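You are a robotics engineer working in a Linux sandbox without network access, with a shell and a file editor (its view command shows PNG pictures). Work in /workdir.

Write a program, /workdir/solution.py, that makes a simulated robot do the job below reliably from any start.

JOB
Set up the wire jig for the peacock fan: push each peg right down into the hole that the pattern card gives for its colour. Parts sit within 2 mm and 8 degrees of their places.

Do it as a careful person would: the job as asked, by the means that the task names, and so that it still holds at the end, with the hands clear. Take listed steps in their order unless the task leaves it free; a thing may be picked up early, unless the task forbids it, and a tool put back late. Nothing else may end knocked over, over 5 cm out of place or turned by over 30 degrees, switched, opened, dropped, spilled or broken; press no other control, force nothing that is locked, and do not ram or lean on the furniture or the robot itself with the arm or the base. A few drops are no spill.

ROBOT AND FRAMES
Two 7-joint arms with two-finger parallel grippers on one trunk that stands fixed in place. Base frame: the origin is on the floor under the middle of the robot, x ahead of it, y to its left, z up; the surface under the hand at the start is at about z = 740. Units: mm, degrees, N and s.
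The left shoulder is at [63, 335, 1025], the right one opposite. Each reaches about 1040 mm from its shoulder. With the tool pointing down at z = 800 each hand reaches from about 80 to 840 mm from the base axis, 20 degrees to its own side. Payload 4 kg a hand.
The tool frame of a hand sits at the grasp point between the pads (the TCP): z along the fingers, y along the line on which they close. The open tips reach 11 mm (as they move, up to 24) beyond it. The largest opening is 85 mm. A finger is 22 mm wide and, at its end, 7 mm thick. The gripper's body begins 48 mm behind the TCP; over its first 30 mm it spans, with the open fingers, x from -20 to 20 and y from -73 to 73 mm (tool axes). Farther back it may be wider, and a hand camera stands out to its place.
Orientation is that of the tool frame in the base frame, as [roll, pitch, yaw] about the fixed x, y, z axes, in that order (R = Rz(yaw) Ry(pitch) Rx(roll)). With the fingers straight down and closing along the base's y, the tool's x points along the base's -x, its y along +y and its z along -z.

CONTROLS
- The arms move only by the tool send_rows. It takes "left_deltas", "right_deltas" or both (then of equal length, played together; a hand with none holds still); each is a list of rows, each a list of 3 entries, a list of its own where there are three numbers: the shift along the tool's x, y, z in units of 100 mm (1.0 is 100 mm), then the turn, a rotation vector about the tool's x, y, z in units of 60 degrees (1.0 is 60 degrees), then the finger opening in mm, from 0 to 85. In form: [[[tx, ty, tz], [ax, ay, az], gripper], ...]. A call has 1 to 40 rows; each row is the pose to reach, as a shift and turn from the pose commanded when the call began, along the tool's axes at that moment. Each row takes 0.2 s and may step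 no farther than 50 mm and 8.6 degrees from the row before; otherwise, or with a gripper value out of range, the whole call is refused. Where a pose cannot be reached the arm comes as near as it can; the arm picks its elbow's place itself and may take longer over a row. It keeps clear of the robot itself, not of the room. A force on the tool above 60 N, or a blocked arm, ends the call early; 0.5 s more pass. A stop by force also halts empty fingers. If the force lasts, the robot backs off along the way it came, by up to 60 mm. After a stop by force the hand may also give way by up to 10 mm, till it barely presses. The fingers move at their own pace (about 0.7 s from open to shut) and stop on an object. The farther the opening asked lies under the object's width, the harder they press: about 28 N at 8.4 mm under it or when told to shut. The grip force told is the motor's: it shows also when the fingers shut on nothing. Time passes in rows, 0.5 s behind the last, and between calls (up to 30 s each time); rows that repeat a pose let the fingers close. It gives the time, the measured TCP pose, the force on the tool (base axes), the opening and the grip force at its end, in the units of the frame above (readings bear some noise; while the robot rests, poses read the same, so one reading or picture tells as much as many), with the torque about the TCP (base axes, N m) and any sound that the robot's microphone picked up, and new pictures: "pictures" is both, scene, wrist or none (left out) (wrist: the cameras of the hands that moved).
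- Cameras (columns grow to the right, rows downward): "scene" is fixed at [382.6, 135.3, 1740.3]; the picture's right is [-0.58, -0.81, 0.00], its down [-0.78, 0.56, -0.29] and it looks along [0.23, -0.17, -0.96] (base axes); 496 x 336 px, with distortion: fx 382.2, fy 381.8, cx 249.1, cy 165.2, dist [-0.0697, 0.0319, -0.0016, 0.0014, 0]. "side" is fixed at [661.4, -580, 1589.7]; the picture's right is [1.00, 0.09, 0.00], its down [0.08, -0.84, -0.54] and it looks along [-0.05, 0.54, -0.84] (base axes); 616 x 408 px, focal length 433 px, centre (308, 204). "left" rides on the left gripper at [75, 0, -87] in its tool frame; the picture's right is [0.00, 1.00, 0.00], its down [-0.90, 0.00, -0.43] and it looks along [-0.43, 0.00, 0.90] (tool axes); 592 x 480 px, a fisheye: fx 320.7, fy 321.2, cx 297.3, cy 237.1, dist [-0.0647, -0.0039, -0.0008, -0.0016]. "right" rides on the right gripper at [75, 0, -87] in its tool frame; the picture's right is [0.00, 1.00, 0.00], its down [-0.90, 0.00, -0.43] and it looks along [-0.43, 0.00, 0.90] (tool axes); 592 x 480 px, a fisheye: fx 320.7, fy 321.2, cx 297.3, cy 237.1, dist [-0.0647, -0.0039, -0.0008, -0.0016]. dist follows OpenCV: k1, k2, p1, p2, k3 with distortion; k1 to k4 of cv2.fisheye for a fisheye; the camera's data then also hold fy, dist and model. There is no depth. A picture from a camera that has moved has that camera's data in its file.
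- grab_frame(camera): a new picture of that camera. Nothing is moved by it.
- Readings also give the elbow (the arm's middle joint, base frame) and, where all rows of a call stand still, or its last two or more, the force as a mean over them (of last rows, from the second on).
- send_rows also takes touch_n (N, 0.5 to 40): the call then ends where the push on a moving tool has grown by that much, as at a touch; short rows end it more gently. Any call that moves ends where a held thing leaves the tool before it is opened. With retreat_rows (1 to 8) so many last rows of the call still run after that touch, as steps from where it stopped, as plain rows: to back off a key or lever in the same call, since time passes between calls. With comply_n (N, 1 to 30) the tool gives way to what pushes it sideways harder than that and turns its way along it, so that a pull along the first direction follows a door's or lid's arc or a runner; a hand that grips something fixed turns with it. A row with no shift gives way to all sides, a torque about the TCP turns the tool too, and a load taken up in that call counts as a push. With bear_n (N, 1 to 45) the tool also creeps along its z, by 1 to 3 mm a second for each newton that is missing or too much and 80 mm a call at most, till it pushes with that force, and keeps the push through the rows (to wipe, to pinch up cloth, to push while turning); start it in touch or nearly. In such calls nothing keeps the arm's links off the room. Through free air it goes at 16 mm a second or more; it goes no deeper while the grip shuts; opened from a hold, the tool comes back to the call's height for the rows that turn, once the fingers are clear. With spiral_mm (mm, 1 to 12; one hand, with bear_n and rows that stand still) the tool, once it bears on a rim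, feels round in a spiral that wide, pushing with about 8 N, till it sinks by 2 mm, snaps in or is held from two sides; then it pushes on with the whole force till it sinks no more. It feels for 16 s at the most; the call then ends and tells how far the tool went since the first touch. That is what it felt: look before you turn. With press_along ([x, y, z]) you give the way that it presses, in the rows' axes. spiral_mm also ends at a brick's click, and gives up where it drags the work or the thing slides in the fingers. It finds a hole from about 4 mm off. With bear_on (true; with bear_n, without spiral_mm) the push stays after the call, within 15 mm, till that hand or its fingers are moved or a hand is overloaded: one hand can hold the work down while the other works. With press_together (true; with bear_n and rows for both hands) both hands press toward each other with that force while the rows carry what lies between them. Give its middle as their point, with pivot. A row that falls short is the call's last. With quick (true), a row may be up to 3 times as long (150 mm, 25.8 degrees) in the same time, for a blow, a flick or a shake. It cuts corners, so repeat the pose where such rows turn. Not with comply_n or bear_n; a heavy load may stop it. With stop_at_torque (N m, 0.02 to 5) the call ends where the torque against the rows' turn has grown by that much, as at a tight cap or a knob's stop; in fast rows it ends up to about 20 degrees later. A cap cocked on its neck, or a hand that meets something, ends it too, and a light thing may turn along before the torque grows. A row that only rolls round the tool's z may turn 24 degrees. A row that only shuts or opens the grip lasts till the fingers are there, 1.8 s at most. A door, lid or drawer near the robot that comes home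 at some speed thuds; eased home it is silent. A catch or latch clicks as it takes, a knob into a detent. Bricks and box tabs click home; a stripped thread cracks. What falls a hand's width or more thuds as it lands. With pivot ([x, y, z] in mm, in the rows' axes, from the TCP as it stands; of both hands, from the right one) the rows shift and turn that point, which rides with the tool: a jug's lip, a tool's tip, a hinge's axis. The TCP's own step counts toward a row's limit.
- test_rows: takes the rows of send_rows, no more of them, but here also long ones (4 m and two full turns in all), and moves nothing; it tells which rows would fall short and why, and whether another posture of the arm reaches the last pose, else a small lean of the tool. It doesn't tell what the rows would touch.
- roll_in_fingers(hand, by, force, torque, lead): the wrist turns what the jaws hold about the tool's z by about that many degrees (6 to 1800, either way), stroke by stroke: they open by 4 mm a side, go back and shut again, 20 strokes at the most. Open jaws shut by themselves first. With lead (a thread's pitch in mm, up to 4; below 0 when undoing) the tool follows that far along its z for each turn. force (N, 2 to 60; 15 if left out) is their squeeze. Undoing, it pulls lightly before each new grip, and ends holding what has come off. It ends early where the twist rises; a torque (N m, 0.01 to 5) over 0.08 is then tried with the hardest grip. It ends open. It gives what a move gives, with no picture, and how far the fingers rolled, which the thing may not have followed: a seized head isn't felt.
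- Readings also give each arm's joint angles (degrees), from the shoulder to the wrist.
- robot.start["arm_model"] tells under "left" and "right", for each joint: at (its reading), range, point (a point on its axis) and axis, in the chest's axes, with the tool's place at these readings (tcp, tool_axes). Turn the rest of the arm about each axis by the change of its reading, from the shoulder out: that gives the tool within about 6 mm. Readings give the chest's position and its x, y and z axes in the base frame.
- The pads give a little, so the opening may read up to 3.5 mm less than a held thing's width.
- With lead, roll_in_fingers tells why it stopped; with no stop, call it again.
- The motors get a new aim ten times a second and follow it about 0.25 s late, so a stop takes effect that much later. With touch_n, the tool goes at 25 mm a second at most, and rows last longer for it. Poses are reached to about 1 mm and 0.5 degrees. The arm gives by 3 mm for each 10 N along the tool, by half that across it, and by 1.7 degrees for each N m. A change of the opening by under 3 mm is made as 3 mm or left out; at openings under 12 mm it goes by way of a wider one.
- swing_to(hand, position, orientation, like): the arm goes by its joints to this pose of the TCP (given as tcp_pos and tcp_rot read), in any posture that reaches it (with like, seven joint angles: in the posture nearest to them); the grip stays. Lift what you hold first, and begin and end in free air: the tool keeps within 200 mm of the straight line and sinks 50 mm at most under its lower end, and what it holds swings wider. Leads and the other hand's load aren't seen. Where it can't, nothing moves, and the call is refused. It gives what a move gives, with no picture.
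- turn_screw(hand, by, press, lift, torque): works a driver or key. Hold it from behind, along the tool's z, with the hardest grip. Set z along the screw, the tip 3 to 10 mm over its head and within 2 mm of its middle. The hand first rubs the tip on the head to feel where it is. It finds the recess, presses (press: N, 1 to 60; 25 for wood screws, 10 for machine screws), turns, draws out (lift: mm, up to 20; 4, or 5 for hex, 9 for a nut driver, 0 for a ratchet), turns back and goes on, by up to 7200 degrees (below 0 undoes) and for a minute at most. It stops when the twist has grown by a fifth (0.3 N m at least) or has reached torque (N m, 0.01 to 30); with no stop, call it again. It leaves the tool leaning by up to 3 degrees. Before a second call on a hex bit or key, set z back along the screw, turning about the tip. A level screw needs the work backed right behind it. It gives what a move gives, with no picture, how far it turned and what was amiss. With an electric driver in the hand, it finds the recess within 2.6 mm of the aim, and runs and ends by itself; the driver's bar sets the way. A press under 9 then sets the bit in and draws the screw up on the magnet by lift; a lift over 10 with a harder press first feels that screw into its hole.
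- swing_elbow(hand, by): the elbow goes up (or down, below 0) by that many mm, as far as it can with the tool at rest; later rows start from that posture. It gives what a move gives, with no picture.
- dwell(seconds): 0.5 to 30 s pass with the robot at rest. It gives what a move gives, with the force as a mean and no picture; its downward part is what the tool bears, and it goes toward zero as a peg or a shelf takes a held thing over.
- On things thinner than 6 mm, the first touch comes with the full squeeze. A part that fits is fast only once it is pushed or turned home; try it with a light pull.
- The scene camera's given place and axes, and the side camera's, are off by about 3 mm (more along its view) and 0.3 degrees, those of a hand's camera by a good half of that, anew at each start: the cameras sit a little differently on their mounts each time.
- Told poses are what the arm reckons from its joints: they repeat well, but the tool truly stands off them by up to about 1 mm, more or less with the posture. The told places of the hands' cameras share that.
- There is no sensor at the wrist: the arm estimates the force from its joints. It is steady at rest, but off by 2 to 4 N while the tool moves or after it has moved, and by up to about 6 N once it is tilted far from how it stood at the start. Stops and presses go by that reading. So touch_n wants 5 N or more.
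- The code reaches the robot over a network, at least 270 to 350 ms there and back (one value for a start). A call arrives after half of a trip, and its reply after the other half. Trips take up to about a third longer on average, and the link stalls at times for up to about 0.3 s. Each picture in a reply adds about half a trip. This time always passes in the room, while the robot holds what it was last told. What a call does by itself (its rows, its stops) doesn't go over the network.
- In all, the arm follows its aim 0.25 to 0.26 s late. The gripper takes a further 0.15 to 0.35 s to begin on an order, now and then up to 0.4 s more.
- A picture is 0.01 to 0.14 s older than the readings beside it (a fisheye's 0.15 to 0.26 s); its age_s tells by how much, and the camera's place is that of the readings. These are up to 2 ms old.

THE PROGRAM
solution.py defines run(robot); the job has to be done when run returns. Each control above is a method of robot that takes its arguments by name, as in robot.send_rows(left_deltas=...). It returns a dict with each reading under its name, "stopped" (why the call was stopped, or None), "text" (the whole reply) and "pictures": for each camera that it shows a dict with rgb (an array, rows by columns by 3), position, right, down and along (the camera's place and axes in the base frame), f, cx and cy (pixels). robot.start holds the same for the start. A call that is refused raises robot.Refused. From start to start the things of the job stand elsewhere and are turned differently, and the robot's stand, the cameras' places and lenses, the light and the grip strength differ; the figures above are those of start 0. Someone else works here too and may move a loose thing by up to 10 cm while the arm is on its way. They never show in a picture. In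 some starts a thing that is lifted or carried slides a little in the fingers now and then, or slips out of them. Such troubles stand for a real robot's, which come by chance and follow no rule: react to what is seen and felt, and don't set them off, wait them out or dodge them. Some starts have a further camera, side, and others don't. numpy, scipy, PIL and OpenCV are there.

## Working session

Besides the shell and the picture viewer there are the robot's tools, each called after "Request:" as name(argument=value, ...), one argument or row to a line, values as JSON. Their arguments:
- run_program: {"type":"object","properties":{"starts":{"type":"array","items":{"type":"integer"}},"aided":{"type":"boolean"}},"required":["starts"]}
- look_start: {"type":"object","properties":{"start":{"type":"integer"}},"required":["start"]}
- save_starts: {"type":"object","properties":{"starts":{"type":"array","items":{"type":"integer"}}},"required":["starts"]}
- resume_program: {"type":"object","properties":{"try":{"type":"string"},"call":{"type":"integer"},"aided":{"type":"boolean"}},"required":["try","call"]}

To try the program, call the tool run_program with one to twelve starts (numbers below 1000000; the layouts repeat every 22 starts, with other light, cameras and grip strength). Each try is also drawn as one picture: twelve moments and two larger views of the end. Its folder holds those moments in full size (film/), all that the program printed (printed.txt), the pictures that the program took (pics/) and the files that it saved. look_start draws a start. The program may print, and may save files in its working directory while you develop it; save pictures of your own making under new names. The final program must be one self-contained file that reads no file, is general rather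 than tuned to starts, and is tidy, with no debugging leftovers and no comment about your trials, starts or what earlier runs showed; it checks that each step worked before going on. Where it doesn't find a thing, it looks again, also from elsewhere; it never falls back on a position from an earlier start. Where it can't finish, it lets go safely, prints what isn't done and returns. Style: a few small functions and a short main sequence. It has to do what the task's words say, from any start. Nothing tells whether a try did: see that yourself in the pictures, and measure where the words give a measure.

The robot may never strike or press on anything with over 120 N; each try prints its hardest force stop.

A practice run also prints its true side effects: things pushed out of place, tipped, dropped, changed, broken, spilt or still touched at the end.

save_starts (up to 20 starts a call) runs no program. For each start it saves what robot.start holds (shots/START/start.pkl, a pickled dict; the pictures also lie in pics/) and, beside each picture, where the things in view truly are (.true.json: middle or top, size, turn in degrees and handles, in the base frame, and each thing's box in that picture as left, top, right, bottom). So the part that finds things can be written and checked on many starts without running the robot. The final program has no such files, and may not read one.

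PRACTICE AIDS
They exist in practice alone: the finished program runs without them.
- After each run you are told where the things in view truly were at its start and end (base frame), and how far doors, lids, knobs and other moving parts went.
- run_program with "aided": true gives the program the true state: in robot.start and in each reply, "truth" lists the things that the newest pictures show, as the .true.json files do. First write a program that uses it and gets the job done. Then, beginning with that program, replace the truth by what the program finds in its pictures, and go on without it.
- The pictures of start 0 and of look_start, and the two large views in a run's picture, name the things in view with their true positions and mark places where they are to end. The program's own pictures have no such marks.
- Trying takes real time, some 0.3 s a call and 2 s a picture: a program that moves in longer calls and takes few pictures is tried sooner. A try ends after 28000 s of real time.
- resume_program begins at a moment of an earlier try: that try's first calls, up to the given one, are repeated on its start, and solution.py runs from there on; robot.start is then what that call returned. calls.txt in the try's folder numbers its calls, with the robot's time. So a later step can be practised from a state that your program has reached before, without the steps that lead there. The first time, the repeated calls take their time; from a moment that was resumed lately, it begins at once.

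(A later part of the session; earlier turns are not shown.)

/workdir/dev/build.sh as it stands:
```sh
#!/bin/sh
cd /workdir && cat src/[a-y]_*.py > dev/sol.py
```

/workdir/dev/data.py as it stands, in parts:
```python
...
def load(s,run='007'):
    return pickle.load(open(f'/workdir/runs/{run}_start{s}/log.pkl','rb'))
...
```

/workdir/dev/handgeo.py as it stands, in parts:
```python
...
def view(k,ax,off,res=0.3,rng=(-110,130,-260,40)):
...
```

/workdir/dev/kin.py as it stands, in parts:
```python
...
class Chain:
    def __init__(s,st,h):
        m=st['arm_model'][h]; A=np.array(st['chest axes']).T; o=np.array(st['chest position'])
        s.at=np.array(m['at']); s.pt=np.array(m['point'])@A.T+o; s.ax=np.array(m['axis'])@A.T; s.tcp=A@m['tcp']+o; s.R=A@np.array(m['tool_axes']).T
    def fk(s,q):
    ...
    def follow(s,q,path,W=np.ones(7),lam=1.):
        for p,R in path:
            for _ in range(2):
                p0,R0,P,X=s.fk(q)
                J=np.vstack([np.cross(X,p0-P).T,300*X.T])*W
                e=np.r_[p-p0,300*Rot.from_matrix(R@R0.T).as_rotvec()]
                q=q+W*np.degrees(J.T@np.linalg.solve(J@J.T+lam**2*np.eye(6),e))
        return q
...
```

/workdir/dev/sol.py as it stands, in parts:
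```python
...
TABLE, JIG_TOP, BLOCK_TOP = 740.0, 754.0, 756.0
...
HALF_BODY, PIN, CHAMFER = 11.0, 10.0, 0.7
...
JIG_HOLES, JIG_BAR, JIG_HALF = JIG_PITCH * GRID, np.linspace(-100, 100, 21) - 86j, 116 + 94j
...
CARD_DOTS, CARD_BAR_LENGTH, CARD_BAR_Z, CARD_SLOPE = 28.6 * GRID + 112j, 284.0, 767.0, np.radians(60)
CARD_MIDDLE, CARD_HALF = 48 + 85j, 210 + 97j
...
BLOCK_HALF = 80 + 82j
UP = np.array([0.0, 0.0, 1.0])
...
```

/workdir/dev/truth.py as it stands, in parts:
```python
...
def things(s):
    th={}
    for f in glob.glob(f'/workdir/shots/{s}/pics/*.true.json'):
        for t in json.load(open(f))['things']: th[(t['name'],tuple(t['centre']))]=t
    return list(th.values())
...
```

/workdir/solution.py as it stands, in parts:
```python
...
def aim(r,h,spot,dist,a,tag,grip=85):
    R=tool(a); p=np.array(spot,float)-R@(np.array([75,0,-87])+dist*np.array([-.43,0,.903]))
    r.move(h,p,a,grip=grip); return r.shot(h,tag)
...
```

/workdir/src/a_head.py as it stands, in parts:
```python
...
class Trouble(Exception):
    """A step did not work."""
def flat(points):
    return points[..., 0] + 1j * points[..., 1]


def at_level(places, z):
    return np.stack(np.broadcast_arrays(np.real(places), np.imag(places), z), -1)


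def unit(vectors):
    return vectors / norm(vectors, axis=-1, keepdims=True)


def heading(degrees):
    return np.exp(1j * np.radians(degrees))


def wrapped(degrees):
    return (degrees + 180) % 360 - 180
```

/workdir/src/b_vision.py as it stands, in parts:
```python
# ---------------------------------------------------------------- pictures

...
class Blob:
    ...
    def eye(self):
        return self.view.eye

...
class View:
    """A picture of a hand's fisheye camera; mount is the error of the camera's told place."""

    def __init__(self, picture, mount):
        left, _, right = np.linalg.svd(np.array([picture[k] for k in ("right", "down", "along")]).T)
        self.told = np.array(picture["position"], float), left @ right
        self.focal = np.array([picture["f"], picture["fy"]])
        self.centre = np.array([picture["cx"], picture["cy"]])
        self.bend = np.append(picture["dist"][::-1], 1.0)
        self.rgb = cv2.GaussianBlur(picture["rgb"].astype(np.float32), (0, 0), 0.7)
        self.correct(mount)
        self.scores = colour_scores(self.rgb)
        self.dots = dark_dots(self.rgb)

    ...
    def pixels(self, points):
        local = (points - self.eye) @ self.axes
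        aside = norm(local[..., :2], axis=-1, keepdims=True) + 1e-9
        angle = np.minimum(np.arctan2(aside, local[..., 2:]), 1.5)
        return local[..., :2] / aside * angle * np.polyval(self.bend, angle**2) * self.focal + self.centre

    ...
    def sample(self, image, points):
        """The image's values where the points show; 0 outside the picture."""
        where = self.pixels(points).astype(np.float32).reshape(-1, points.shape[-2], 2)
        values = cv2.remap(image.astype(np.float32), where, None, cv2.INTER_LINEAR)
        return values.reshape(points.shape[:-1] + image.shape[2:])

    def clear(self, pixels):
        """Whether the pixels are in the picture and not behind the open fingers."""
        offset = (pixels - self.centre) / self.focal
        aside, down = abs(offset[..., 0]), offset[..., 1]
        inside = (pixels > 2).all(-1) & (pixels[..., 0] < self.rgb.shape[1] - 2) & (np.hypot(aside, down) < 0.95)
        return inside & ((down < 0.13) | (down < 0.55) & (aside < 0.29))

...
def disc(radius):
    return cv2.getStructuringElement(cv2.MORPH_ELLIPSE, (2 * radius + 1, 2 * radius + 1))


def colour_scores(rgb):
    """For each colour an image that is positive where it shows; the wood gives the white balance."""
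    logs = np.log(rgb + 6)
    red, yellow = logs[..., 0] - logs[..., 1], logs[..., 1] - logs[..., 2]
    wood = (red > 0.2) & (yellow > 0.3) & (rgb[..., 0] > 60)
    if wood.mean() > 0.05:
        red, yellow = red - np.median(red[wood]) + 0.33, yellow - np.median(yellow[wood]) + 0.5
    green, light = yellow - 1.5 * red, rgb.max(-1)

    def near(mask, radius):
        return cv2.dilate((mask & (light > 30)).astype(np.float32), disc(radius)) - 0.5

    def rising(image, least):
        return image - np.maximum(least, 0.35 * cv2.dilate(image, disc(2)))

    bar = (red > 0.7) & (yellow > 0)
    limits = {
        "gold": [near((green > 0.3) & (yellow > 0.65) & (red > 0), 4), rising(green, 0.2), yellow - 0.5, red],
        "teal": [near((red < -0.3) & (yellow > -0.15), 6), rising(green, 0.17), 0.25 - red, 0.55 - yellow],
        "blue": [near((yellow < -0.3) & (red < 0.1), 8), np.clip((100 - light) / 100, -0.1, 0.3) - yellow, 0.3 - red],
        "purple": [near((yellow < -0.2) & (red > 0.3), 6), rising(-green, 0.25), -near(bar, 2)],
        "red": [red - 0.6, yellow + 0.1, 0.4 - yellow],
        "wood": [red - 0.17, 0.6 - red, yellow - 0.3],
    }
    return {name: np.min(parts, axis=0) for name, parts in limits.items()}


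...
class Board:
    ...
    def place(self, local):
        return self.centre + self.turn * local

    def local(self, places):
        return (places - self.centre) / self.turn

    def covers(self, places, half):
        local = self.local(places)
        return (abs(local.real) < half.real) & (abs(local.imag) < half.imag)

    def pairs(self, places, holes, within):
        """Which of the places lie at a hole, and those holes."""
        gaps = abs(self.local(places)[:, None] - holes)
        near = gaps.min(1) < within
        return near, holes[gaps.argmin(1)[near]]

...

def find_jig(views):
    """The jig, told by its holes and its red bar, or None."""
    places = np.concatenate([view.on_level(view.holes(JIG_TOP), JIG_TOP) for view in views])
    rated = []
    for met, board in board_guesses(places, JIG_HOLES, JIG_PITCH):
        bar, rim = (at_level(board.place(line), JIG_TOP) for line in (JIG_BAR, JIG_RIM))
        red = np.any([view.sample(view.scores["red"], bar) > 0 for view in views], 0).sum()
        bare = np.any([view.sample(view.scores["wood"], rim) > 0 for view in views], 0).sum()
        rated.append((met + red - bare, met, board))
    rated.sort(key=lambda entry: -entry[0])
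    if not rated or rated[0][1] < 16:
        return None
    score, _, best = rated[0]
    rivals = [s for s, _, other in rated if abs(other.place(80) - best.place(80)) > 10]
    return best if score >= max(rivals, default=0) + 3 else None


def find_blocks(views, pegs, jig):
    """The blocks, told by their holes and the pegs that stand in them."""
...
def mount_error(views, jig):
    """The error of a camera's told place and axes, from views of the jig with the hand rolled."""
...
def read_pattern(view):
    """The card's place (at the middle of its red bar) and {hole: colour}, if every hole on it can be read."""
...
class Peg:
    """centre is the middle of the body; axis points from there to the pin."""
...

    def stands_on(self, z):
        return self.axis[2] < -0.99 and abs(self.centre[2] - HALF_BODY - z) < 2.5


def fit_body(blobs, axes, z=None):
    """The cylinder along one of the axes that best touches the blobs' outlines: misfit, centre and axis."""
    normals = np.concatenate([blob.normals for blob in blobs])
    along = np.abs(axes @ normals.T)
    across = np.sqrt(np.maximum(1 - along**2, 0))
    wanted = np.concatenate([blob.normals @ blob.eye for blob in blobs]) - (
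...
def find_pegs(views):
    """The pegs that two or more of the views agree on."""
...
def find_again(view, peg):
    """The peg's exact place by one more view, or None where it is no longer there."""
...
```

```bash
cd /workdir && python3 - <<'E'
s=open('src/b_vision.py').read()
s=s.replace('bar = (red > 0.7) & (yellow > 0)','bar = (red > 0.5) & (yellow > 0.03) & (light > 100)')
s=s.replace('"red": [red - 0.6, yellow + 0.1, 0.4 - yellow]','"red": [red - 0.5, yellow, 0.33 - yellow]')
open('src/b_vision.py','w').write(s)
E
cat > src/c_room.py <<'E'
# ---------------------------------------------------------------- the room

class Room:
    """What is known of the table."""
    CORNER, SHAPE, CELL = 250 - 700j, (1400, 800), 5

    def __init__(self, card, pattern):
        self.card, self.pattern = card, pattern
        self.jig, self.blocks, self.pegs, self.filled = None, [], [], set()
        rows, columns = np.indices(self.SHAPE)
        self.places = self.CORNER + columns + 1j * rows
        slope = CARD_BAR_Z + card.local(self.places).imag * np.tan(CARD_SLOPE)
        self.card_heights = np.where(self.under_card(self.places), np.maximum(slope, JIG_TOP), TABLE)
        self.clutter = np.zeros(self.SHAPE, bool)

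    def under_card(self, places, margin=0):
        return self.card.covers(places - self.card.turn * CARD_MIDDLE, CARD_HALF + margin * (1 + 1j))

    def cells(self, places):
        offset = places - self.CORNER + (0.5 + 0.5j)
        return (np.clip(offset.imag.astype(int), 0, self.SHAPE[0] - 1),
                np.clip(offset.real.astype(int), 0, self.SHAPE[1] - 1))

    def note_clutter(self, views):
        """Marks the broad patches of the table that show no bare wood and are neither jig nor card."""
        places = self.places[2::self.CELL, 2::self.CELL]
        points = at_level(places, TABLE + 5)
        seen = np.array([view.clear(view.pixels(points)) for view in views])
        bare = seen & np.array([view.sample(view.scores["wood"], points) > 0 for view in views])
        covered = seen.any(0) & ~bare.any(0) & ~self.jig.covers(places, JIG_HALF + 8 + 8j) & ~self.under_card(places, 20)
        covered = cv2.dilate(cv2.morphologyEx(covered.astype(np.uint8), cv2.MORPH_OPEN, disc(4)), disc(1))
        self.clutter = np.kron(covered, np.ones((self.CELL, self.CELL))) > 0

    def pegs_in(self, views):
        """The pegs that the views show, without the card's discs and patches on other things."""
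        pegs = [peg for peg in find_pegs(views) if not self.under_card(flat(peg.centre))]
        return [peg for peg in pegs if peg.centre[2] < BLOCK_TOP or not self.clutter[self.cells(flat(peg.centre))]]

    def boards(self):
        return [(self.jig, JIG_HALF, JIG_TOP)] * bool(self.jig) + [(b, BLOCK_HALF, BLOCK_TOP) for b in self.blocks]

    def settled(self, peg):
        """The peg at the height at which it must rest there."""
        surface = max([top for board, half, top in self.boards() if board.covers(flat(peg.centre), half)], default=TABLE)
        rests = {0: [peg.radius], 1: [HALF_BODY], -1: [HALF_BODY + PIN] + [HALF_BODY] * (surface > TABLE)}
        for z in rests.get(peg.axis[2], []):
            if abs(surface + z - peg.centre[2]) < 5:
                return Peg(peg.colour, at_level(flat(peg.centre), surface + z), peg.axis)
        return peg

    def seat(self, hole):
        """The peg as it shall stand in that hole."""
        return Peg(self.pattern[hole], at_level(self.jig.place(JIG_HOLES[hole]), JIG_TOP + HALF_BODY), -UP)

    def is_seated(self, peg, hole):
        seat = self.seat(hole)
        return peg.colour == seat.colour and peg.stands_on(JIG_TOP) and abs(flat(peg.centre - seat.centre)) < 5

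    def note_pegs(self, pegs):
        """Sorts the pegs into those that are set and those that are still loose."""
        self.filled |= {hole for hole in self.pattern for peg in pegs if self.is_seated(peg, hole)}
        self.pegs += [peg for peg in pegs if not any(self.is_seated(peg, hole) for hole in self.pattern)]

    def relief(self, without=None):
        """Maps of the height of everything but that peg, widened by each of the margins."""
        heights = np.maximum(self.card_heights, np.where(self.clutter, TABLE + CLUTTER_HEIGHT, TABLE)).astype(np.float32)
        ring = heading(np.arange(0, 360, 15))
        shapes = [(board.place(np.array([half, -half.conjugate(), -half, half.conjugate()])), top)
                  for board, half, top in self.boards()]
        for peg in self.pegs + [self.seat(hole) for hole in self.filled]:
            if peg is not without:
                shapes += [(flat(part), part[:, 2].max()) for part in peg.parts(ring)]
        for outline, top in shapes:
            layer = np.zeros(self.SHAPE, np.uint8)
            cv2.fillConvexPoly(layer, cv2.convexHull(np.stack(self.cells(outline)[::-1], 1).astype(np.int32)), 1)
            np.maximum(heights, top, out=heights, where=layer > 0)
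        return [cv2.dilate(heights, disc(margin)) for margin in MARGINS]

    def headroom(self, heights, points):
        """How far the lowest of the points, along their last but one axis, is above the map."""
        return (points[..., 2] - heights[self.cells(flat(points))]).min(-1)


E
cat > src/d_arm.py <<'E'
# ---------------------------------------------------------------- the arms

@dataclass
class Pose:
    position: np.ndarray
    axes: np.ndarray

    def raised(self, by):
        return Pose(self.position + by * UP, self.axes)

    def carry(self, peg):
        """A peg given in the tool's frame, in the base frame."""
        return Peg(peg.colour, self.position + self.axes @ peg.centre, self.axes @ peg.axis)

    def relative(self, peg):
        """A peg given in the base frame, in the tool's frame."""
        return Peg(peg.colour, (peg.centre - self.position) @ self.axes, peg.axis @ self.axes)


def tool_axes(yaw, lean, roll=0.0):
    """The tool's axes; its camera stands out toward yaw, and its fingers point that way by lean."""
    return Rotation.from_euler("xyz", [180 + roll, -lean, yaw], degrees=True).as_matrix()


def box_points(low, high, step):
    counts = np.ceil(np.subtract(high, low) / step).astype(int) + 1
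    points = np.array(list(product(*map(np.linspace, low, high, counts))))
    return points[((points == low) | (points == high)).any(1)]


@lru_cache
def hand_points(opening):
    """Points on the hand's outside, in the tool's frame."""
    inner = opening / 2
    half = np.concatenate([box_points((-11, inner, 16), (11, inner + 7, TIP), 4),
                           box_points((-11, inner, -17), (11, inner + 13, 17), 6),
                           box_points((-18, 0, -48), (18, inner + 32, -17), 11),
                           box_points((-22, 0, -80), (22, 73, -48), 13),
                           box_points((-57, 0, -125), (40, 44, -81), 15),
                           box_points((64, 0, -120), (100, 16, -85), 12),
                           box_points((-48, 0, -200), (72, 48, -125), 25)])
    return np.concatenate([half, half * (1, -1, 1)])


class Arm:
    def __init__(self, robot, name):
        self.robot, self.name, self.side = robot, name, 1 if name == "left" else -1
        model, chest = robot.start["arm_model"][name], np.array(robot.start["chest axes"]).T
        self.zero, self.limits = np.array(model["at"]), np.array(model["range"])
        self.joint_points = robot.start["chest position"] + np.array(model["point"]) @ chest.T
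        self.joint_axes = np.array(model["axis"]) @ chest.T
        self.zero_pose = Pose(robot.start["chest position"] + chest @ model["tcp"], chest @ np.array(model["tool_axes"]).T)
        self.shoulder = self.joint_points[1]
        self.home = Pose(np.array([430, self.side * 335, 950.0]), tool_axes(0, 0))
        self.mount, self.opening, self.held = np.zeros(6), OPEN, None
        self.note(robot.start)

    def note(self, reply, aim=None):
        """Takes the readings. Rows count from the commanded pose, which is kept track of in aim."""
        self.joints, self.width = np.array(reply[f"{self.name}_joint angles"]), reply[f"{self.name}_grip_width"]
        axes = Rotation.from_euler("xyz", reply[f"{self.name}_tcp_rot"], degrees=True).as_matrix()
        self.aim = self.pose = Pose(np.array(reply[f"{self.name}_tcp_pos"], float), axes)
        if aim:
            turn = Rotation.from_matrix(axes.T @ aim.axes).as_rotvec(degrees=True)
            self.aim = Pose(self.pose.position + 0.7 * np.clip(aim.position - self.pose.position, -1.5, 1.5),
                            axes @ Rotation.from_rotvec(0.7 * np.clip(turn, -0.6, 0.6), degrees=True).as_matrix())

    def bearing(self, points):
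        return np.angle(flat(points - self.shoulder), deg=True)

    def stretch(self, positions, axes):
        """The distance from the shoulder to the wrist."""
        return norm(positions - WRIST * axes[..., 2] - self.shoulder, axis=-1)

    def angles(self, pose):
        """Yaw, lean and roll, the yaw within half a turn of the way the arm points."""
        roll, pitch, yaw = Rotation.from_matrix(pose.axes).as_euler("xyz", degrees=True)
        bearing = self.bearing(pose.position)
        return np.array([bearing + wrapped(yaw - bearing), -pitch, wrapped(roll - 180)])

    def steps(self, start, goal, stride):
        first, last = self.angles(start), self.angles(goal)
        count = int(max(norm(goal.position - start.position) / stride, norm(last - first) / 6.4)) + 1
        return [Pose(start.position + share * (goal.position - start.position), tool_axes(*(first + share * (last - first))))
                for share in np.arange(1, count + 1) / count]

    def links(self, joints):
        """The tool's pose and each joint's point and axis at these angles."""
        turns = Rotation.from_rotvec(self.joint_axes * (joints - self.zero)[:, None], degrees=True).as_matrix()
        turn, shift, points, axes = np.eye(3), np.zeros(3), [], []
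        for own, point, axis in zip(turns, self.joint_points, self.joint_axes):
            points.append(turn @ point + shift)
            axes.append(turn @ axis)
            turn, shift = turn @ own, shift + turn @ (point - own @ point)
        return Pose(turn @ self.zero_pose.position + shift, turn @ self.zero_pose.axes), np.array(points), np.array(axes)

    def foresee(self, poses, joints=None):
        """The joint angles after rows through the poses; None if a joint runs out or the elbow swings wide."""
        joints = self.joints if joints is None else joints
        for goal in poses:
            for step in self.steps(self.links(joints)[0], goal, 40) + [goal]:
                pose, points, axes = self.links(joints)
                jacobian = np.vstack([np.cross(axes, pose.position - points).T, 300 * axes.T])
                error = np.append(step.position - pose.position, 300 * Rotation.from_matrix(step.axes @ pose.axes.T).as_rotvec())
                joints = joints + np.degrees(jacobian.T @ np.linalg.solve(jacobian @ jacobian.T + np.eye(6), error))
                within = (joints > self.limits[:, 0] + 3) & (joints < self.limits[:, 1] - 3)
                if not within.all() or abs(points[3, 1]) > ELBOW_ROOM or points[3, 2] < self.shoulder[2] - 20:
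                    return None
            if norm(error) > 10:
                return None
        return joints

    def rows(self, poses, **options):
        rows = [[((pose.position - self.aim.position) @ self.aim.axes / 100).tolist(),
                 (Rotation.from_matrix(self.aim.axes.T @ pose.axes).as_rotvec(degrees=True) / 60).tolist(),
                 self.opening] for pose in poses]
        reply = self.robot.send_rows(**{f"{self.name}_deltas": rows}, **options)
        self.note(reply, None if reply["stopped"] or "bear_n" in options else poses[-1])
        return reply["stopped"]

    def feel(self, goal, stride, touch=None):
        """Goes straight toward the goal; tells whether something stopped the hand on the way."""
        poses = self.steps(self.aim, goal, stride)
        options = {"touch_n": touch} if touch else {}
        return any(self.rows(poses[first:first + 40], **options) for first in range(0, len(poses), 40))

    def move(self, goal, stride=45, touch=None):
        stopped = self.feel(goal, stride, touch)
        if self.held and not self.holds():
            raise Trouble("the peg slipped out")
        if stopped or norm(goal.position - self.pose.position) > 6:
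            raise Trouble(f"the {self.name} hand did not get where it was sent")

    def grip(self, opening):
        if opening != self.opening:
            self.opening = float(opening)
            self.rows([self.aim] * 3)

    def press(self, force, **options):
        """Bears straight down on what is under the held peg."""
        return self.rows([self.aim] * 4, bear_n=force, press_along=(-UP @ self.aim.axes).tolist(), **options)

    def holds(self):
        return self.held is not None and self.width > self.opening + 3

    def go_home(self):
        """Swings to the resting pose with the elbow up."""
        self.note(self.robot.swing_to(hand=self.name, position=self.home.position.tolist(), orientation=[180, 0, 0],
                                      like=HOME_JOINTS))

    def look(self):
        return View(self.robot.grab_frame(camera=self.name)["pictures"][self.name], self.mount)

    def viewpoint(self, eye, lean=None, yaw=None):
        """The pose that puts the camera at eye; without a lean, it looks about straight down."""
        yaw = self.bearing(eye) if yaw is None else yaw
        lean = np.clip((abs(flat(eye - self.shoulder)) - 330) / 6, 0, 25) if lean is None else lean
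        axes = tool_axes(yaw, lean)
        return Pose(eye - axes @ CAMERA, axes)


E
cat > src/e_plan.py <<'E'
# ---------------------------------------------------------------- planning

@dataclass
class Reach:
    """A pose at which the fingers take or leave a peg, their opening there, and the peg in the tool's frame."""
    pose: Pose
    opening: float
    held: Peg


def route(arm, room, relief, start, goal, opening, held=None):
    """Poses that lead up from the start, across over everything and down to the goal."""
    points = hand_points(opening)
    if held:
        points = np.concatenate([points, *held.parts(heading(np.arange(0, 360, 90)))])
    path = [start] + arm.steps(start, goal, 12)
    gaps = [room.headroom(relief[-1], pose.position + points @ pose.axes.T) for pose in path]
    lacks = np.maximum(TRAVEL_GAP - np.array(gaps), 0)
    rise = [lacks.max()] * 2
    if start.position[2] > goal.position[2] + lacks.max():
        share = np.linspace(0, 1, len(path))
        rise = [0, min((lacks[1:] / share[1:]).max(), start.position[2] - goal.position[2])]
        if (lacks > share * rise[1] + 1).any():
            rise = [lacks.max()] * 2
    poses = [start.raised(rise[0])] * bool(rise[0]) + [goal.raised(rise[1])]
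    return poses


def strain(arm, positions, axes):
    """How awkward the poses are for the arm; infinite where they are out of its reach."""
    stretch = arm.stretch(positions, axes)
    outward = at_level(heading(arm.bearing(positions)), 0)
    twist = np.degrees(np.arccos(np.clip((unit(at_level(flat(axes[..., 0]), 0)) * outward).sum(-1), -1, 1)))
    sideways = abs((np.cross(outward, UP) * axes[..., 2]).sum(-1))
    cost = twist / 60 + 4 * sideways + np.maximum(stretch - 680, 0) / 15 + np.maximum(330 - stretch, 0) / 30
    return np.where((stretch > 270) & (stretch < 724), cost, np.inf)


def ranked(arm, room, relief, options):
    """The options (cost, pose, held peg, width between the pads) that the hand has room for, best first."""
    if not options:
        return []
    positions, axes = (np.array([getattr(option[1], part) for option in options]) for part in ("position", "axes"))
    costs = np.array([option[0] for option in options]) + strain(arm, positions, axes)
    reaches = []
    for index in np.argsort(costs):
        if not np.isfinite(costs[index]) or len(reaches) > 150 and costs[index] > sorted(r[0] for r in reaches)[40]:
            break
        _, pose, held, width = options[index]
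        for spare, penalty in ((10, 0), (6, 1.5)):
            points = pose.position + hand_points(width + spare) @ pose.axes.T
            if room.headroom(relief[0], points) > FLOOR_GAP:
                tight = sum(room.headroom(heights, points) <= FLOOR_GAP for heights in relief[1:])
                reaches.append((costs[index] + penalty + 1.5 * tight, Reach(pose, width + spare, held)))
                if not tight:
                    break
    return [reach for _, reach in sorted(reaches, key=lambda entry: entry[0])]


def side_holds(colour, slants):
    """Ways for the pads to lie along the body, which slants from the fingers: (cost, peg in the tool's frame)."""
    holds = []
    for slant, cross, depth in product(slants, np.arange(-9, 10, 1.0), np.arange(-12, 13, 1.0)):
        axis = np.array([-np.sin(np.radians(slant)), 0, np.cos(np.radians(slant))])
        centre = np.array([cross, 0, TIP + depth])
        line = centre + np.outer(np.arange(-10.5, 11), axis)
        contact = np.sum((abs(line[:, 0]) < 11) & (line[:, 2] < TIP - 0.5))
        if contact >= 8:
            holds.append(((22 - contact) / 4, Peg(colour, centre, axis)))
    return holds


E
dev/build.sh
```

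```text
(no output)
```

```bash
cd /workdir && cat > src/a_head.py <<'E'
"""Sets up the wire jig: reads the pattern card and pushes each peg into its hole.

Upright pegs go straight to the jig. A peg that lies, or stands on its head, is first laid on a free
part of the table, taken there with the hand leaning one way and set with it leaning the other way.
"""
from dataclasses import dataclass
from functools import lru_cache
from itertools import combinations, islice, product

import cv2
import numpy as np
from numpy.linalg import norm
from scipy.optimize import least_squares
from scipy.spatial import cKDTree
from scipy.spatial.transform import Rotation

# Sizes of the parts in mm. Places on a level are complex numbers, x + iy.
TABLE, JIG_TOP, BLOCK_TOP, CLUTTER_TOP = 740.0, 754.0, 756.0, 820.0
RADIUS = {"blue": 15.0, "teal": 11.0, "purple": 8.5, "gold": 7.0}
HALF_BODY, PIN, CHAMFER = 11.0, 10.0, 0.7
GRID = np.array([complex(column - 4, row - 3) for row in range(7) for column in range(9)])
JIG_PITCH, JIG_HALF = 22.0, 116 + 94j
JIG_HOLES, JIG_BAR = JIG_PITCH * GRID, np.linspace(-100, 100, 21) - 86j
JIG_RIM = np.append(np.linspace(-108, 108, 10) + 88j, np.add.outer((-108, 108), np.linspace(-75j, 75j, 8)))
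BLOCK_PITCH, BLOCK_HALF = 53.5, 80 + 82j
BLOCK_HOLES = np.array([complex(52 * i, 55 * j) for i in (-1, 0, 1) for j in (-1, 0, 1)])
CARD_DOTS, CARD_MIDDLE, CARD_HALF = 28.6 * GRID + 112j, 48 + 85j, 210 + 97j
CARD_BAR_LENGTH, CARD_BAR_Z, CARD_SLOPE = 284.0, 767.0, np.radians(60)

# The hand in its tool frame, and the room that it is given.
OPEN, TIP, WRIST, CAMERA = 85.0, 24.0, 309.5, np.array([75.0, 0, -87])
HOME_JOINTS, ARM_ROOM, HOVER = [0, 20, 0, 100, 0, 60, 0], 530, 55
# From roomy to tight: spare opening, margin beside the hand, gap under it, cost.
FITS = ((12, 5, 2.0, 0), (10, 3, 1.5, 1), (7, 2, 1.5, 2.5), (6, 1, 1.0, 5))
UP = np.array([0.0, 0.0, 1.0])


class Trouble(Exception):
    """A step did not work."""


def flat(points):
    return points[..., 0] + 1j * points[..., 1]


def at_level(places, z):
    return np.stack(np.broadcast_arrays(np.real(places), np.imag(places), z), -1)


def unit(vectors):
    return vectors / norm(vectors, axis=-1, keepdims=True)


def heading(degrees):
    return np.exp(1j * np.radians(degrees))


def wrapped(degrees):
    return (degrees + 180) % 360 - 180


def frames(axes, up=UP):
    """Axes whose z lies along the given ones and whose y is level."""
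    level = unit(np.cross(up + (1e-6, 0, 0), axes))
    return np.stack([np.cross(level, axes), level, axes], -1)


E
python3 - <<'E'
s=open('/workdir/src/b_vision.py').read()
s=s.replace('''@dataclass
class Peg:''','''@dataclass(eq=False)
class Peg:''')
s=s.replace('''    def stands_on(self, z):
        return self.axis[2] < -0.99 and abs(self.centre[2] - HALF_BODY - z) < 2.5
''','''    def stands_on(self, z):
        return self.axis[2] < -0.99 and abs(self.centre[2] - HALF_BODY - z) < 4

    def parts(self):
        """Points on the rims of the body and of the pin."""
        ring = at_level(heading(np.arange(0, 360, 30)), 0) @ frames(self.axis).T
        return [self.centre + np.concatenate([radius * ring + end * self.axis for end in (-HALF_BODY, length)])
                for radius, length in ((self.radius, HALF_BODY), (2, HALF_BODY + PIN))]
''')
s=s.replace('''def find_jig(views):
    """The jig, told by its holes and its red bar, or None."""''','''def find_jig(views, known=None):
    """The jig, told by its holes, its red bar and its rim, or None. A tie goes to its known place."""''')
s=s.replace("rated.append((met + red - bare, met, board))","rated.append((met + red - bare + 3 * board.matches(known), met, board))")
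s=s.replace("if abs(other.place(80) - best.place(80)) > 10]","if not other.matches(best)]")
s=s.replace('''    def pairs(self, places''','''    def matches(self, other):
        return other is not None and abs(self.centre - other.centre) + 80 * abs(self.turn - other.turn) < 8

    def pairs(self, places''')
s=s.replace('''    def __init__(self, picture, mount):
''','''    def __init__(self, picture, mount):
''')
open('/workdir/src/b_vision.py','w').write(s)
s=open('/workdir/src/c_room.py').read()
a=s.index('    def relief')
s=s[:a]+'''    def relief(self, without=None):
        """For each of the FITS a map of the height of everything but that peg, widened by its margin."""
        heights = np.maximum(self.card_heights, np.where(self.clutter, CLUTTER_TOP, TABLE)).astype(np.float32)
        shapes = [at_level(board.place(np.array([half, -half.conjugate(), -half, half.conjugate()])), top)
                  for board, half, top in self.boards()]
        for peg in self.pegs + [self.seat(hole) for hole in self.filled]:
            shapes += peg.parts() if peg is not without else []
        for points in shapes:
            layer = np.zeros(self.SHAPE, np.uint8)
            cv2.fillConvexPoly(layer, cv2.convexHull(np.stack(self.cells(flat(points))[::-1], 1).astype(np.int32)), 1)
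            heights[layer > 0] = np.maximum(heights[layer > 0], points[:, 2].max())
        return [cv2.dilate(heights, disc(margin)) for _, margin, _, _ in FITS]

    def headroom(self, heights, points):
        """How far the points stay above the map."""
        return (points[:, 2] - heights[self.cells(flat(points))]).min()


'''
s=s.replace("slope = CARD_BAR_Z + card","slope = CARD_BAR_Z + 8 + card")
a=s.index('    def note_pegs'); b=s.index('    def relief')
s=s[:a]+'''    def note_pegs(self, pegs):
        """Takes the pegs in, as set or as loose, in place of those known there."""
        for peg in pegs:
            holes = {hole for hole in self.pattern if self.is_seated(peg, hole)}
            self.pegs = [known for known in self.pegs if norm(known.centre - peg.centre) > 13]
            self.filled |= holes
            if not holes:
                self.pegs.append(self.settled(peg))

    def note_blocks(self, blocks):
        self.blocks = [old for old in self.blocks if all(abs(old.centre - new.centre) > 150 for new in blocks)] + blocks

    def open_holes(self, colour=None):
        return [hole for hole in self.pattern if hole not in self.filled and colour in (None, self.pattern[hole])]

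'''+s[b:]
open('/workdir/src/c_room.py','w').write(s)
s=open('/workdir/src/d_arm.py').read()
s=s.replace("abs(points[3, 1]) > ELBOW_ROOM","abs(points[:, 1]).max() > ARM_ROOM")
open('/workdir/src/d_arm.py','w').write(s)
E
cat > src/e_plan.py <<'E'
# ---------------------------------------------------------------- planning

@dataclass
class Reach:
    """A pose at which the fingers take or leave the peg, their opening there, and the peg in the tool's frame."""
    pose: Pose
    opening: float
    held: Peg
    peg: Peg


def span(held):
    """How far apart the peg keeps the pads."""
    return 2 * HALF_BODY + PIN if abs(held.axis[1]) > 0.9 else 2 * held.radius


def side_holds(colour, slants):
    """Ways to hold a body that slants from the fingers by those angles: cost, peg in the tool's frame, and how
    far the fingertips stand out from its middle, along its axis and across it."""
    for slant, shift, depth in product(np.radians(slants), np.arange(-10, 11.0), np.arange(-10, 10.0)):
        axis, centre = np.array([-np.sin(slant), 0, np.cos(slant)]), np.array([shift, 0, TIP + depth])
        line = centre + np.outer(np.arange(0.25 - HALF_BODY, HALF_BODY, 0.5), axis)
        contact = np.sum((abs(line[:, 0]) < 10.5) & (line[:, 2] < TIP - 1)) / 2
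        if contact >= 6:
            corners = np.array([(-11, 0, TIP), (11, 0, TIP)]) - centre
            yield 30 / contact + 0.02 * abs(shift), Peg(colour, centre, axis), (corners @ axis).max(), (corners @ unit(UP - axis * axis[2])).max()


@lru_cache
def setting_holds(colour):
    """Holds in which a peg can be pushed home."""
    return [(cost + abs(held.axis[0]), held) for cost, held, along, _ in side_holds(colour, (15, 25, 35, 45))
            if along <= HALF_BODY - 2.5]


@lru_cache
def laying_holds(colour):
    """Holds in which a peg can be laid on the table: by its sides or else by its ends."""
    slants = [way * slant for way in (1, -1) for slant in (60, 70, 80, 90, 100, 110, 120, 135)]
    sides = [(cost + 2 * abs(held.axis[2]), held) for cost, held, _, across in side_holds(colour, slants)
             if across <= RADIUS[colour] - 1]
    ends = [(5 + 4 / depth + abs(shift) / 4, Peg(colour, np.array([shift, -way * PIN / 2, TIP - depth]), np.array([0.0, way, 0])))
            for way, shift, depth in product((1, -1), (-6, -3, 0, 3, 6), (3, 4, 5, 6, 8))]
    return sides + ends


def strain(arm, positions, axes):
    """How awkward the poses are for the arm; infinite where they are out of the question."""
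    stretch = norm(positions - WRIST * axes[..., 2] - arm.shoulder, axis=-1)
    outward = heading(arm.bearing(positions))
    twist, sideways = abs(np.angle(flat(axes[..., 0]) / outward, deg=True)), abs((flat(axes[..., 2]) / outward).imag)
    cost = twist / 90 + 3 * sideways + 5 * abs(axes[..., 2, 1]) + np.maximum(stretch - 680, 0) / 20 + np.maximum(330 - stretch, 0) / 30
    return np.where((stretch > 270) & (stretch < 724) & (axes[..., 2, 2] < -0.65) & (twist < 165), cost, np.inf)


def reaches(arm, room, relief, pegs, holds, slack=0.0, limit=np.inf):
    """Yields, best first, the ways to have one of the (cost, peg) in one of the (cost, hold) with the hand clear."""
    if not pegs:
        return
    (peg_costs, pegs), (hold_costs, holds) = zip(*pegs), zip(*holds)
    spins = Rotation.from_rotvec(np.outer(np.arange(0, 360, 7.5), UP), degrees=True).as_matrix()
    axes = (frames(np.array([peg.axis for peg in pegs]))[:, None, None] @ spins[:, None]
            @ frames(np.array([held.axis for held in holds]), -UP).transpose(0, 2, 1))
    positions = (np.array([peg.centre for peg in pegs])[:, None, None]
                 - np.einsum("pshij,hj->pshi", axes, np.array([held.centre for held in holds])))
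    costs = strain(arm, positions, axes)
    costs = np.where(costs < limit, costs, np.inf) + np.array(peg_costs)[:, None, None] + hold_costs
    costs = costs[..., None] + [fit[3] for fit in FITS]
    done = set()
    for p, s, h, f in zip(*np.unravel_index(np.argsort(costs, axis=None)[:np.isfinite(costs).sum()], costs.shape)):
        key, pose, opening = (p, s, *holds[h].axis), Pose(positions[p, s, h], axes[p, s, h]), span(holds[h]) + FITS[f][0]
        if key not in done and room.headroom(relief[f], pose.position + hand_points(opening) @ pose.axes.T) + slack >= FITS[f][2]:
            done.add(key)
            yield Reach(pose, opening, holds[h], pegs[p])


def has_room(room, relief, peg):
    return room.headroom(relief[-1], peg.parts()[0]) > -1


def seats(arm, room, relief, held):
    """Yields the ways to set the held peg; holes on the arm's own side and far from it come first."""
    pegs = [room.seat(hole) for hole in room.open_holes(held.colour)]
    pegs = [(-(arm.side * peg.centre[1] + 0.6 * peg.centre[0]) / 25, peg) for peg in pegs if has_room(room, relief, peg)]
    return reaches(arm, room, relief, pegs, [(0, held)], slack=2)


def rests(arm, room, relief, held):
    """Yields the ways to put the held peg on the table near the robot, at best so that it can be set from there."""
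    pegs = []
    for x, y in product((370, 410, 450), (130, 190, 250, 310, 370)):
        centre = np.array([x, arm.side * y, TABLE + held.radius])
        if room.headroom(relief[0], centre + at_level(np.outer((0, 15, 30, 45), heading(np.arange(0, 360, 20))).ravel(), 0)) < 0:
            continue
        pegs.append((6, Peg(held.colour, at_level(flat(centre), TABLE + HALF_BODY + PIN), -UP)))
        for turn in range(-180, 180, 15):
            yaw = arm.bearing(centre) + turn
            axes = tool_axes(yaw, -45)
            points = centre + (hand_points(span(held) + 12) - (0, 0, TIP)) @ axes.T
            cramped = room.headroom(relief[0], points + 12 * UP) < 0
            pegs.append((abs(turn) / 25 + 8 * cramped, Peg(held.colour, centre, at_level(-heading(yaw), 0))))
    return reaches(arm, room, relief, pegs, [(0, held)], slack=3)


def route(arm, room, relief, start, goal, opening, held=None):
    """Poses that lead from the start to the goal, or to the nearest free pose above it, over everything."""
    points = np.concatenate([hand_points(opening), *(held.parts() if held else [])])
    heights = np.maximum(relief[0], BLOCK_TOP + 2 * HALF_BODY) + 15
    path = arm.steps(start, goal, 10)
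    lacks = [max(-room.headroom(heights, pose.position + points @ pose.axes.T), 0) for pose in path]
    level = max([pose.position[2] + lack for pose, lack in zip(path, lacks) if lack], default=0)
    poses = [pose.raised(level - pose.position[2]) for pose in (start, goal) if level > pose.position[2] + 1]
    return poses + [goal.raised(lacks[-1])]


def foresee_reach(arm, room, relief, reach, joints, held=None):
    """The joint angles after a visit to the reach from above, or None where the arm can't follow."""
    poses = route(arm, room, relief, arm.links(joints)[0], reach.pose.raised(HOVER), reach.opening if held else OPEN, held)
    return arm.foresee(poses + [reach.pose, reach.pose.raised(HOVER)], joints)


def choose_place(arm, room, relief, places, held, joints):
    """The best of the places for the held peg that the arm can get to, or None."""
    for place in islice(places(arm, room, relief, held), 20):
        if foresee_reach(arm, room, relief, place, joints, held) is not None:
            return place
    return None


def choose_grasp(arm, room, peg):
    """A grasp from which the peg can be set, or else put down better; and which of the two it is for."""
    relief = room.relief(without=peg)
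    for holds, places, limit in ((setting_holds, seats, np.inf if peg.axis[2] < -0.99 else 2.5), (laying_holds, rests, np.inf),
                                 (setting_holds, rests, np.inf)):
        for grasp in islice(reaches(arm, room, relief, [(0, peg)], holds(peg.colour), limit=limit), 30):
            joints = foresee_reach(arm, room, relief, grasp, arm.joints)
            if joints is not None and choose_place(arm, room, relief, places, grasp.held, joints):
                return grasp, places
    raise Trouble(f"the {arm.name} hand has no way to take the {peg.colour} peg")


E
cat > src/f_steps.py <<'E'
# ---------------------------------------------------------------- steps

def travel(arm, room, goal):
    poses = route(arm, room, room.relief(), arm.aim, goal, arm.opening, arm.held)
    if arm.foresee(poses) is None and not arm.held:
        park(arm, room)
        poses = route(arm, room, room.relief(), arm.aim, goal, arm.opening)
    if arm.foresee(poses) is None:
        raise Trouble(f"the {arm.name} arm can't get there")
    for pose in poses:
        if norm(pose.position - arm.aim.position) > 2 or not np.allclose(pose.axes, arm.aim.axes, atol=0.02):
            arm.move(pose, 25 if arm.held else 45)


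def park(arm, room):
    """Takes the hand out of the way and gives the arm its usual posture back."""
    poses = route(arm, room, room.relief(), arm.aim, arm.home, arm.opening)
    if arm.foresee(poses) is None:
        poses = [arm.aim.raised(max(arm.home.position[2] - arm.aim.position[2], 0))]
    for pose in poses:
        arm.feel(pose, 45)
    if arm.is_twisted() or norm(arm.pose.position - arm.home.position) > 10:
        arm.go_home()


def view_from(arm, room, eye, **aim):
    travel(arm, room, arm.viewpoint(np.array(eye, float), **aim))
    return arm.look()


def read_card(arms):
    for y, arm in product((110, 0, 220), arms):
        arm.move(arm.viewpoint(np.array([540, arm.side * y, 1170.0]), lean=55, yaw=-15 * arm.side))
        reading = read_pattern(arm.look())
        arm.move(arm.home)
        if reading:
            return reading
    raise Trouble("the pattern card could not be read")


def locate_jig(arm, room):
    """Looks for the jig from high up, first where it was last."""
    known = [room.jig.centre - 70] if room.jig else []
    for place in known + [complex(x, arm.side * y) for x, y in ((580, 60), (500, -40), (660, 120))]:
        try:
            jig = find_jig([view_from(arm, room, at_level(place, JIG_TOP + 300))])
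        except Trouble:
            continue
        if jig:
            room.jig = jig
            return
    raise Trouble("the jig was not found")


def calibrate(arm, room):
    """Finds how the hand's camera truly sits, by rolling the hand over the jig."""
    locate_jig(arm, room)
    middle = at_level(room.jig.centre, JIG_TOP)
    axes, views = tool_axes(arm.bearing(middle), 15), []
    for roll in (-65, 0, 65):
        travel(arm, room, Pose(middle - 150 * axes[:, 2], axes @ Rotation.from_euler("z", roll, degrees=True).as_matrix()))
        views.append(arm.look())
    jigs = [find_jig([view]) for view in views]
    views = [view for view, jig in zip(views, jigs) if jig and jig.matches(jigs[1])]
    if len(views) > 1:
        arm.mount = mount_error(views, jigs[1])


def survey(arms, room, places):
    """Finds everything anew from high up."""
    views = []
    for arm in arms:
        views += [view_from(arm, room, (x, arm.side * y, TABLE + 380)) for x, y in places]
        park(arm, room)
    room.jig = find_jig(views, room.jig) or room.jig
    room.note_clutter(views)
    pegs = room.pegs_in(views)
    room.note_blocks(find_blocks(views, pegs, room.jig))
    room.pegs, room.filled = [], set()
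    room.note_pegs(pegs)


def examine(arm, room, lead):
    """Looks at a peg from close by; gives it as it truly is, or None if it is not there or is set."""
    yaw = arm.bearing(lead.centre)
    views = [view_from(arm, room, at_level(flat(lead.centre) + heading(yaw) * complex(-15, aside), TABLE + 215), yaw=yaw)
             for aside in (40, -40)]
    pegs = room.pegs_in(views)
    room.note_blocks(find_blocks(views, pegs, room.jig))
    room.pegs = [peg for peg in room.pegs if peg is not lead]
    room.note_pegs([peg for peg in pegs if abs(flat(peg.centre - lead.centre)) < 130])
    return next((peg for peg in room.pegs if peg.colour == lead.colour and norm(peg.centre - lead.centre) < 15), None)


def take(arm, room, peg, grasp):
    travel(arm, room, grasp.pose.raised(HOVER))
    seen = find_again(arm.look(), peg)
    if not seen:
        raise Trouble(f"the {peg.colour} peg is no longer where it was")
    goal = Pose(grasp.pose.position + seen.centre - peg.centre, grasp.pose.axes)
    arm.grip(grasp.opening)
    arm.move(goal.raised(40))
    if arm.feel(goal, 4, touch=7):
        if arm.pose.position[2] > goal.position[2] + 3:
            raise Trouble("the fingers met something on the way to the peg")
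        arm.move(arm.aim.raised(1.5))
    held = arm.pose.relative(seen)
    room.pegs.remove(peg)
    arm.grip(span(held) - 9)
    if abs(arm.width - span(held) + 1) > 3.5:
        arm.grip(grasp.opening)
        raise Trouble(f"the fingers missed the {peg.colour} peg")
    arm.held = Peg(peg.colour, held.centre * (1, 0, 1) + grasp.held.centre * (0, 1, 0), grasp.held.axis)
    arm.move(goal.raised(15), 5)
    arm.move(goal.raised(HOVER), 20)


def let_go(arm, opening):
    arm.held = None
    arm.grip(opening)
    arm.move(arm.aim.raised(HOVER), 15)
    arm.grip(OPEN)


def put_down(arm, room):
    rest = choose_place(arm, room, room.relief(), rests, arm.held, arm.joints)
    if not rest:
        raise Trouble(f"there is no place to put the {arm.held.colour} peg down")
    travel(arm, room, rest.pose.raised(HOVER))
    if not arm.feel(rest.pose.raised(8), 5, touch=7):
        arm.feel(rest.pose.raised(-3), 1.5, touch=5)
    room.pegs.append(rest.peg)
    let_go(arm, rest.opening)


def hover_over_hole(arm, room):
    """Brings the held peg over an open hole, sees from there that the jig has not moved, and gives hole and reach."""
    for _ in range(3):
        seat = choose_place(arm, room, room.relief(), seats, arm.held, arm.joints)
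        if not seat:
            raise Trouble(f"no hole for the {arm.held.colour} peg can be reached")
        hole = next(hole for hole in room.pattern if room.is_seated(seat.peg, hole))
        travel(arm, room, seat.pose.raised(HOVER))
        jig = find_jig([arm.look()], room.jig)
        if jig and jig.matches(room.jig):
            room.jig = jig
            seat.pose.position += room.seat(hole).centre - seat.peg.centre
            return hole, seat
        locate_jig(arm, room)
    raise Trouble("the hole could not be made out")


def push_home(arm, room):
    hole, seat = hover_over_hole(arm, room)
    arm.move(seat.pose.raised(40))
    if not arm.feel(seat.pose.raised(PIN + 4), 4, touch=7):
        arm.feel(seat.pose.raised(-1), 1.5, touch=5)
    if arm.pose.position[2] > seat.pose.position[2] + 4:
        arm.press(10, spiral_mm=5)
    if arm.pose.position[2] > seat.pose.position[2] + 6:
        raise Trouble(f"the {arm.held.colour} peg did not go into its hole")
    arm.press(16)
    let_go(arm, seat.opening)
    if not find_again(arm.look(), room.seat(hole)):
        raise Trouble(f"the {room.pattern[hole]} peg does not stand in its hole")
    room.filled.add(hole)


def recover(arm, room):
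    """Lifts the hand clear and puts down what it still holds."""
    if not arm.holds():
        arm.held = None
    arm.feel(arm.aim.raised(np.clip(TABLE + 110 - arm.aim.position[2], 0, HOVER)), 10)
    if arm.holds():
        put_down(arm, room)
    arm.held = None
    arm.grip(OPEN)


def next_peg(arm, room, passed):
    """The arm's next peg: the one just laid out, strays on the jig, upright ones, then the rest."""
    pegs = [peg for peg in room.pegs if room.open_holes(peg.colour) and arm.side * (peg.centre[1] - room.jig.centre.imag) > 0
            and all(norm(peg.centre - other.centre) > 15 for other in passed)]
    return min(pegs, default=None, key=lambda peg: (
        peg.centre[0] > 470, not room.jig.covers(flat(peg.centre), JIG_HALF), peg.axis[2] > -0.99, peg.centre[0]))


def set_pegs(arm, room):
    """Works through the loose pegs on the arm's side, until one gets lost."""
    passed = []
    for _ in range(30):
        lead = next_peg(arm, room, passed)
        if not lead:
            break
        try:
            if arm.is_twisted():
                park(arm, room)
            peg = examine(arm, room, lead)
            if peg:
                grasp, places = choose_grasp(arm, room, peg)
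                take(arm, room, peg, grasp)
                (push_home if places is seats else put_down)(arm, room)
        except Trouble as trouble:
            print(f"Trying again: {trouble}.")
            passed.append(lead)
            recover(arm, room)
    park(arm, room)


def hole_name(hole):
    return f"{'ABCDEFG'[hole // 9]}{hole % 9 + 1}"


def run(robot):
    arms = [Arm(robot, "left"), Arm(robot, "right")]
    for arm in arms:
        if abs(arm.pose.position[1]) > 400:
            arm.move(Pose(arm.pose.position * (1, 0, 1) + (0, arm.side * 330, 0), arm.pose.axes))
    for arm in arms:
        arm.go_home()
    room = Room(*read_card(arms))
    for arm in arms:
        calibrate(arm, room)
        park(arm, room)
    survey(arms, room, SURVEY)
    for _ in range(ROUNDS):
        if not room.open_holes():
            break
        for arm in arms:
            set_pegs(arm, room)
        survey(arms, room, SURVEY)
    print("Open:", [hole_name(hole) for hole in room.open_holes()])
E
python3 - <<'E'
s=open('/workdir/src/d_arm.py').read()
a=s.index('    def stretch'); b=s.index('    def angles')
s=s[:a]+'''    def is_twisted(self):
        return abs(self.joints[2]) > 45 or abs(self.joints[4]) > 70

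'''+s[b:]
s=s.replace("        self.joint_points = robot.start[\"chest position\"] +","        self.joint_points = np.array(robot.start[\"chest position\"]) +")
open('/workdir/src/d_arm.py','w').write(s)
s=open('/workdir/src/a_head.py').read()
s=s.replace("UP = np","SURVEY, ROUNDS = ((420, 380), (640, 380), (640, 120), (440, 140)), 4\nUP = np")
open('/workdir/src/a_head.py','w').write(s)
E
dev/build.sh; python3 -c "
import pickle
st=pickle.load(open('shots/0/start.pkl','rb')); print(st['arm_model']['left'])"
```

```text
{'at': [28.78, 29.31, 46.69, 87.86, -21.92, 72.28, -159.12], 'range': [[-175.0, 175.0], [-126.0, 126.0], [-175.0, 175.0], [2.0, 145.0], [-175.0, 175.0], [-117.0, 117.0], [-175.0, 175.0]], 'point': [[60.0, 330.0, -128.4], [62.6, 334.7, 0.0], [155.9, 290.7, 183.4], [247.6, 235.3, 364.6], [434.6, 300.6, 299.2], [528.9, 336.5, 267.1], [529.2, 336.5, 99.6]], 'axis': [[0.0, 0.0, -1.0], [0.4815, 0.8765, 0.0], [0.4291, -0.2357, 0.872], [-0.2259, 0.9067, 0.3562], [0.89, 0.3407, -0.303], [-0.3574, 0.934, 0.0006], [0.0011, 0.001, -1.0]], 'slides': [False, False, False, False, False, False, False], 'tcp': [529.3, 336.7, -42.4], 'tool_axes': [[-1.0, -0.001, -0.0011], [-0.001, 1.0, 0.001], [0.0011, 0.001, -1.0]]}
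```

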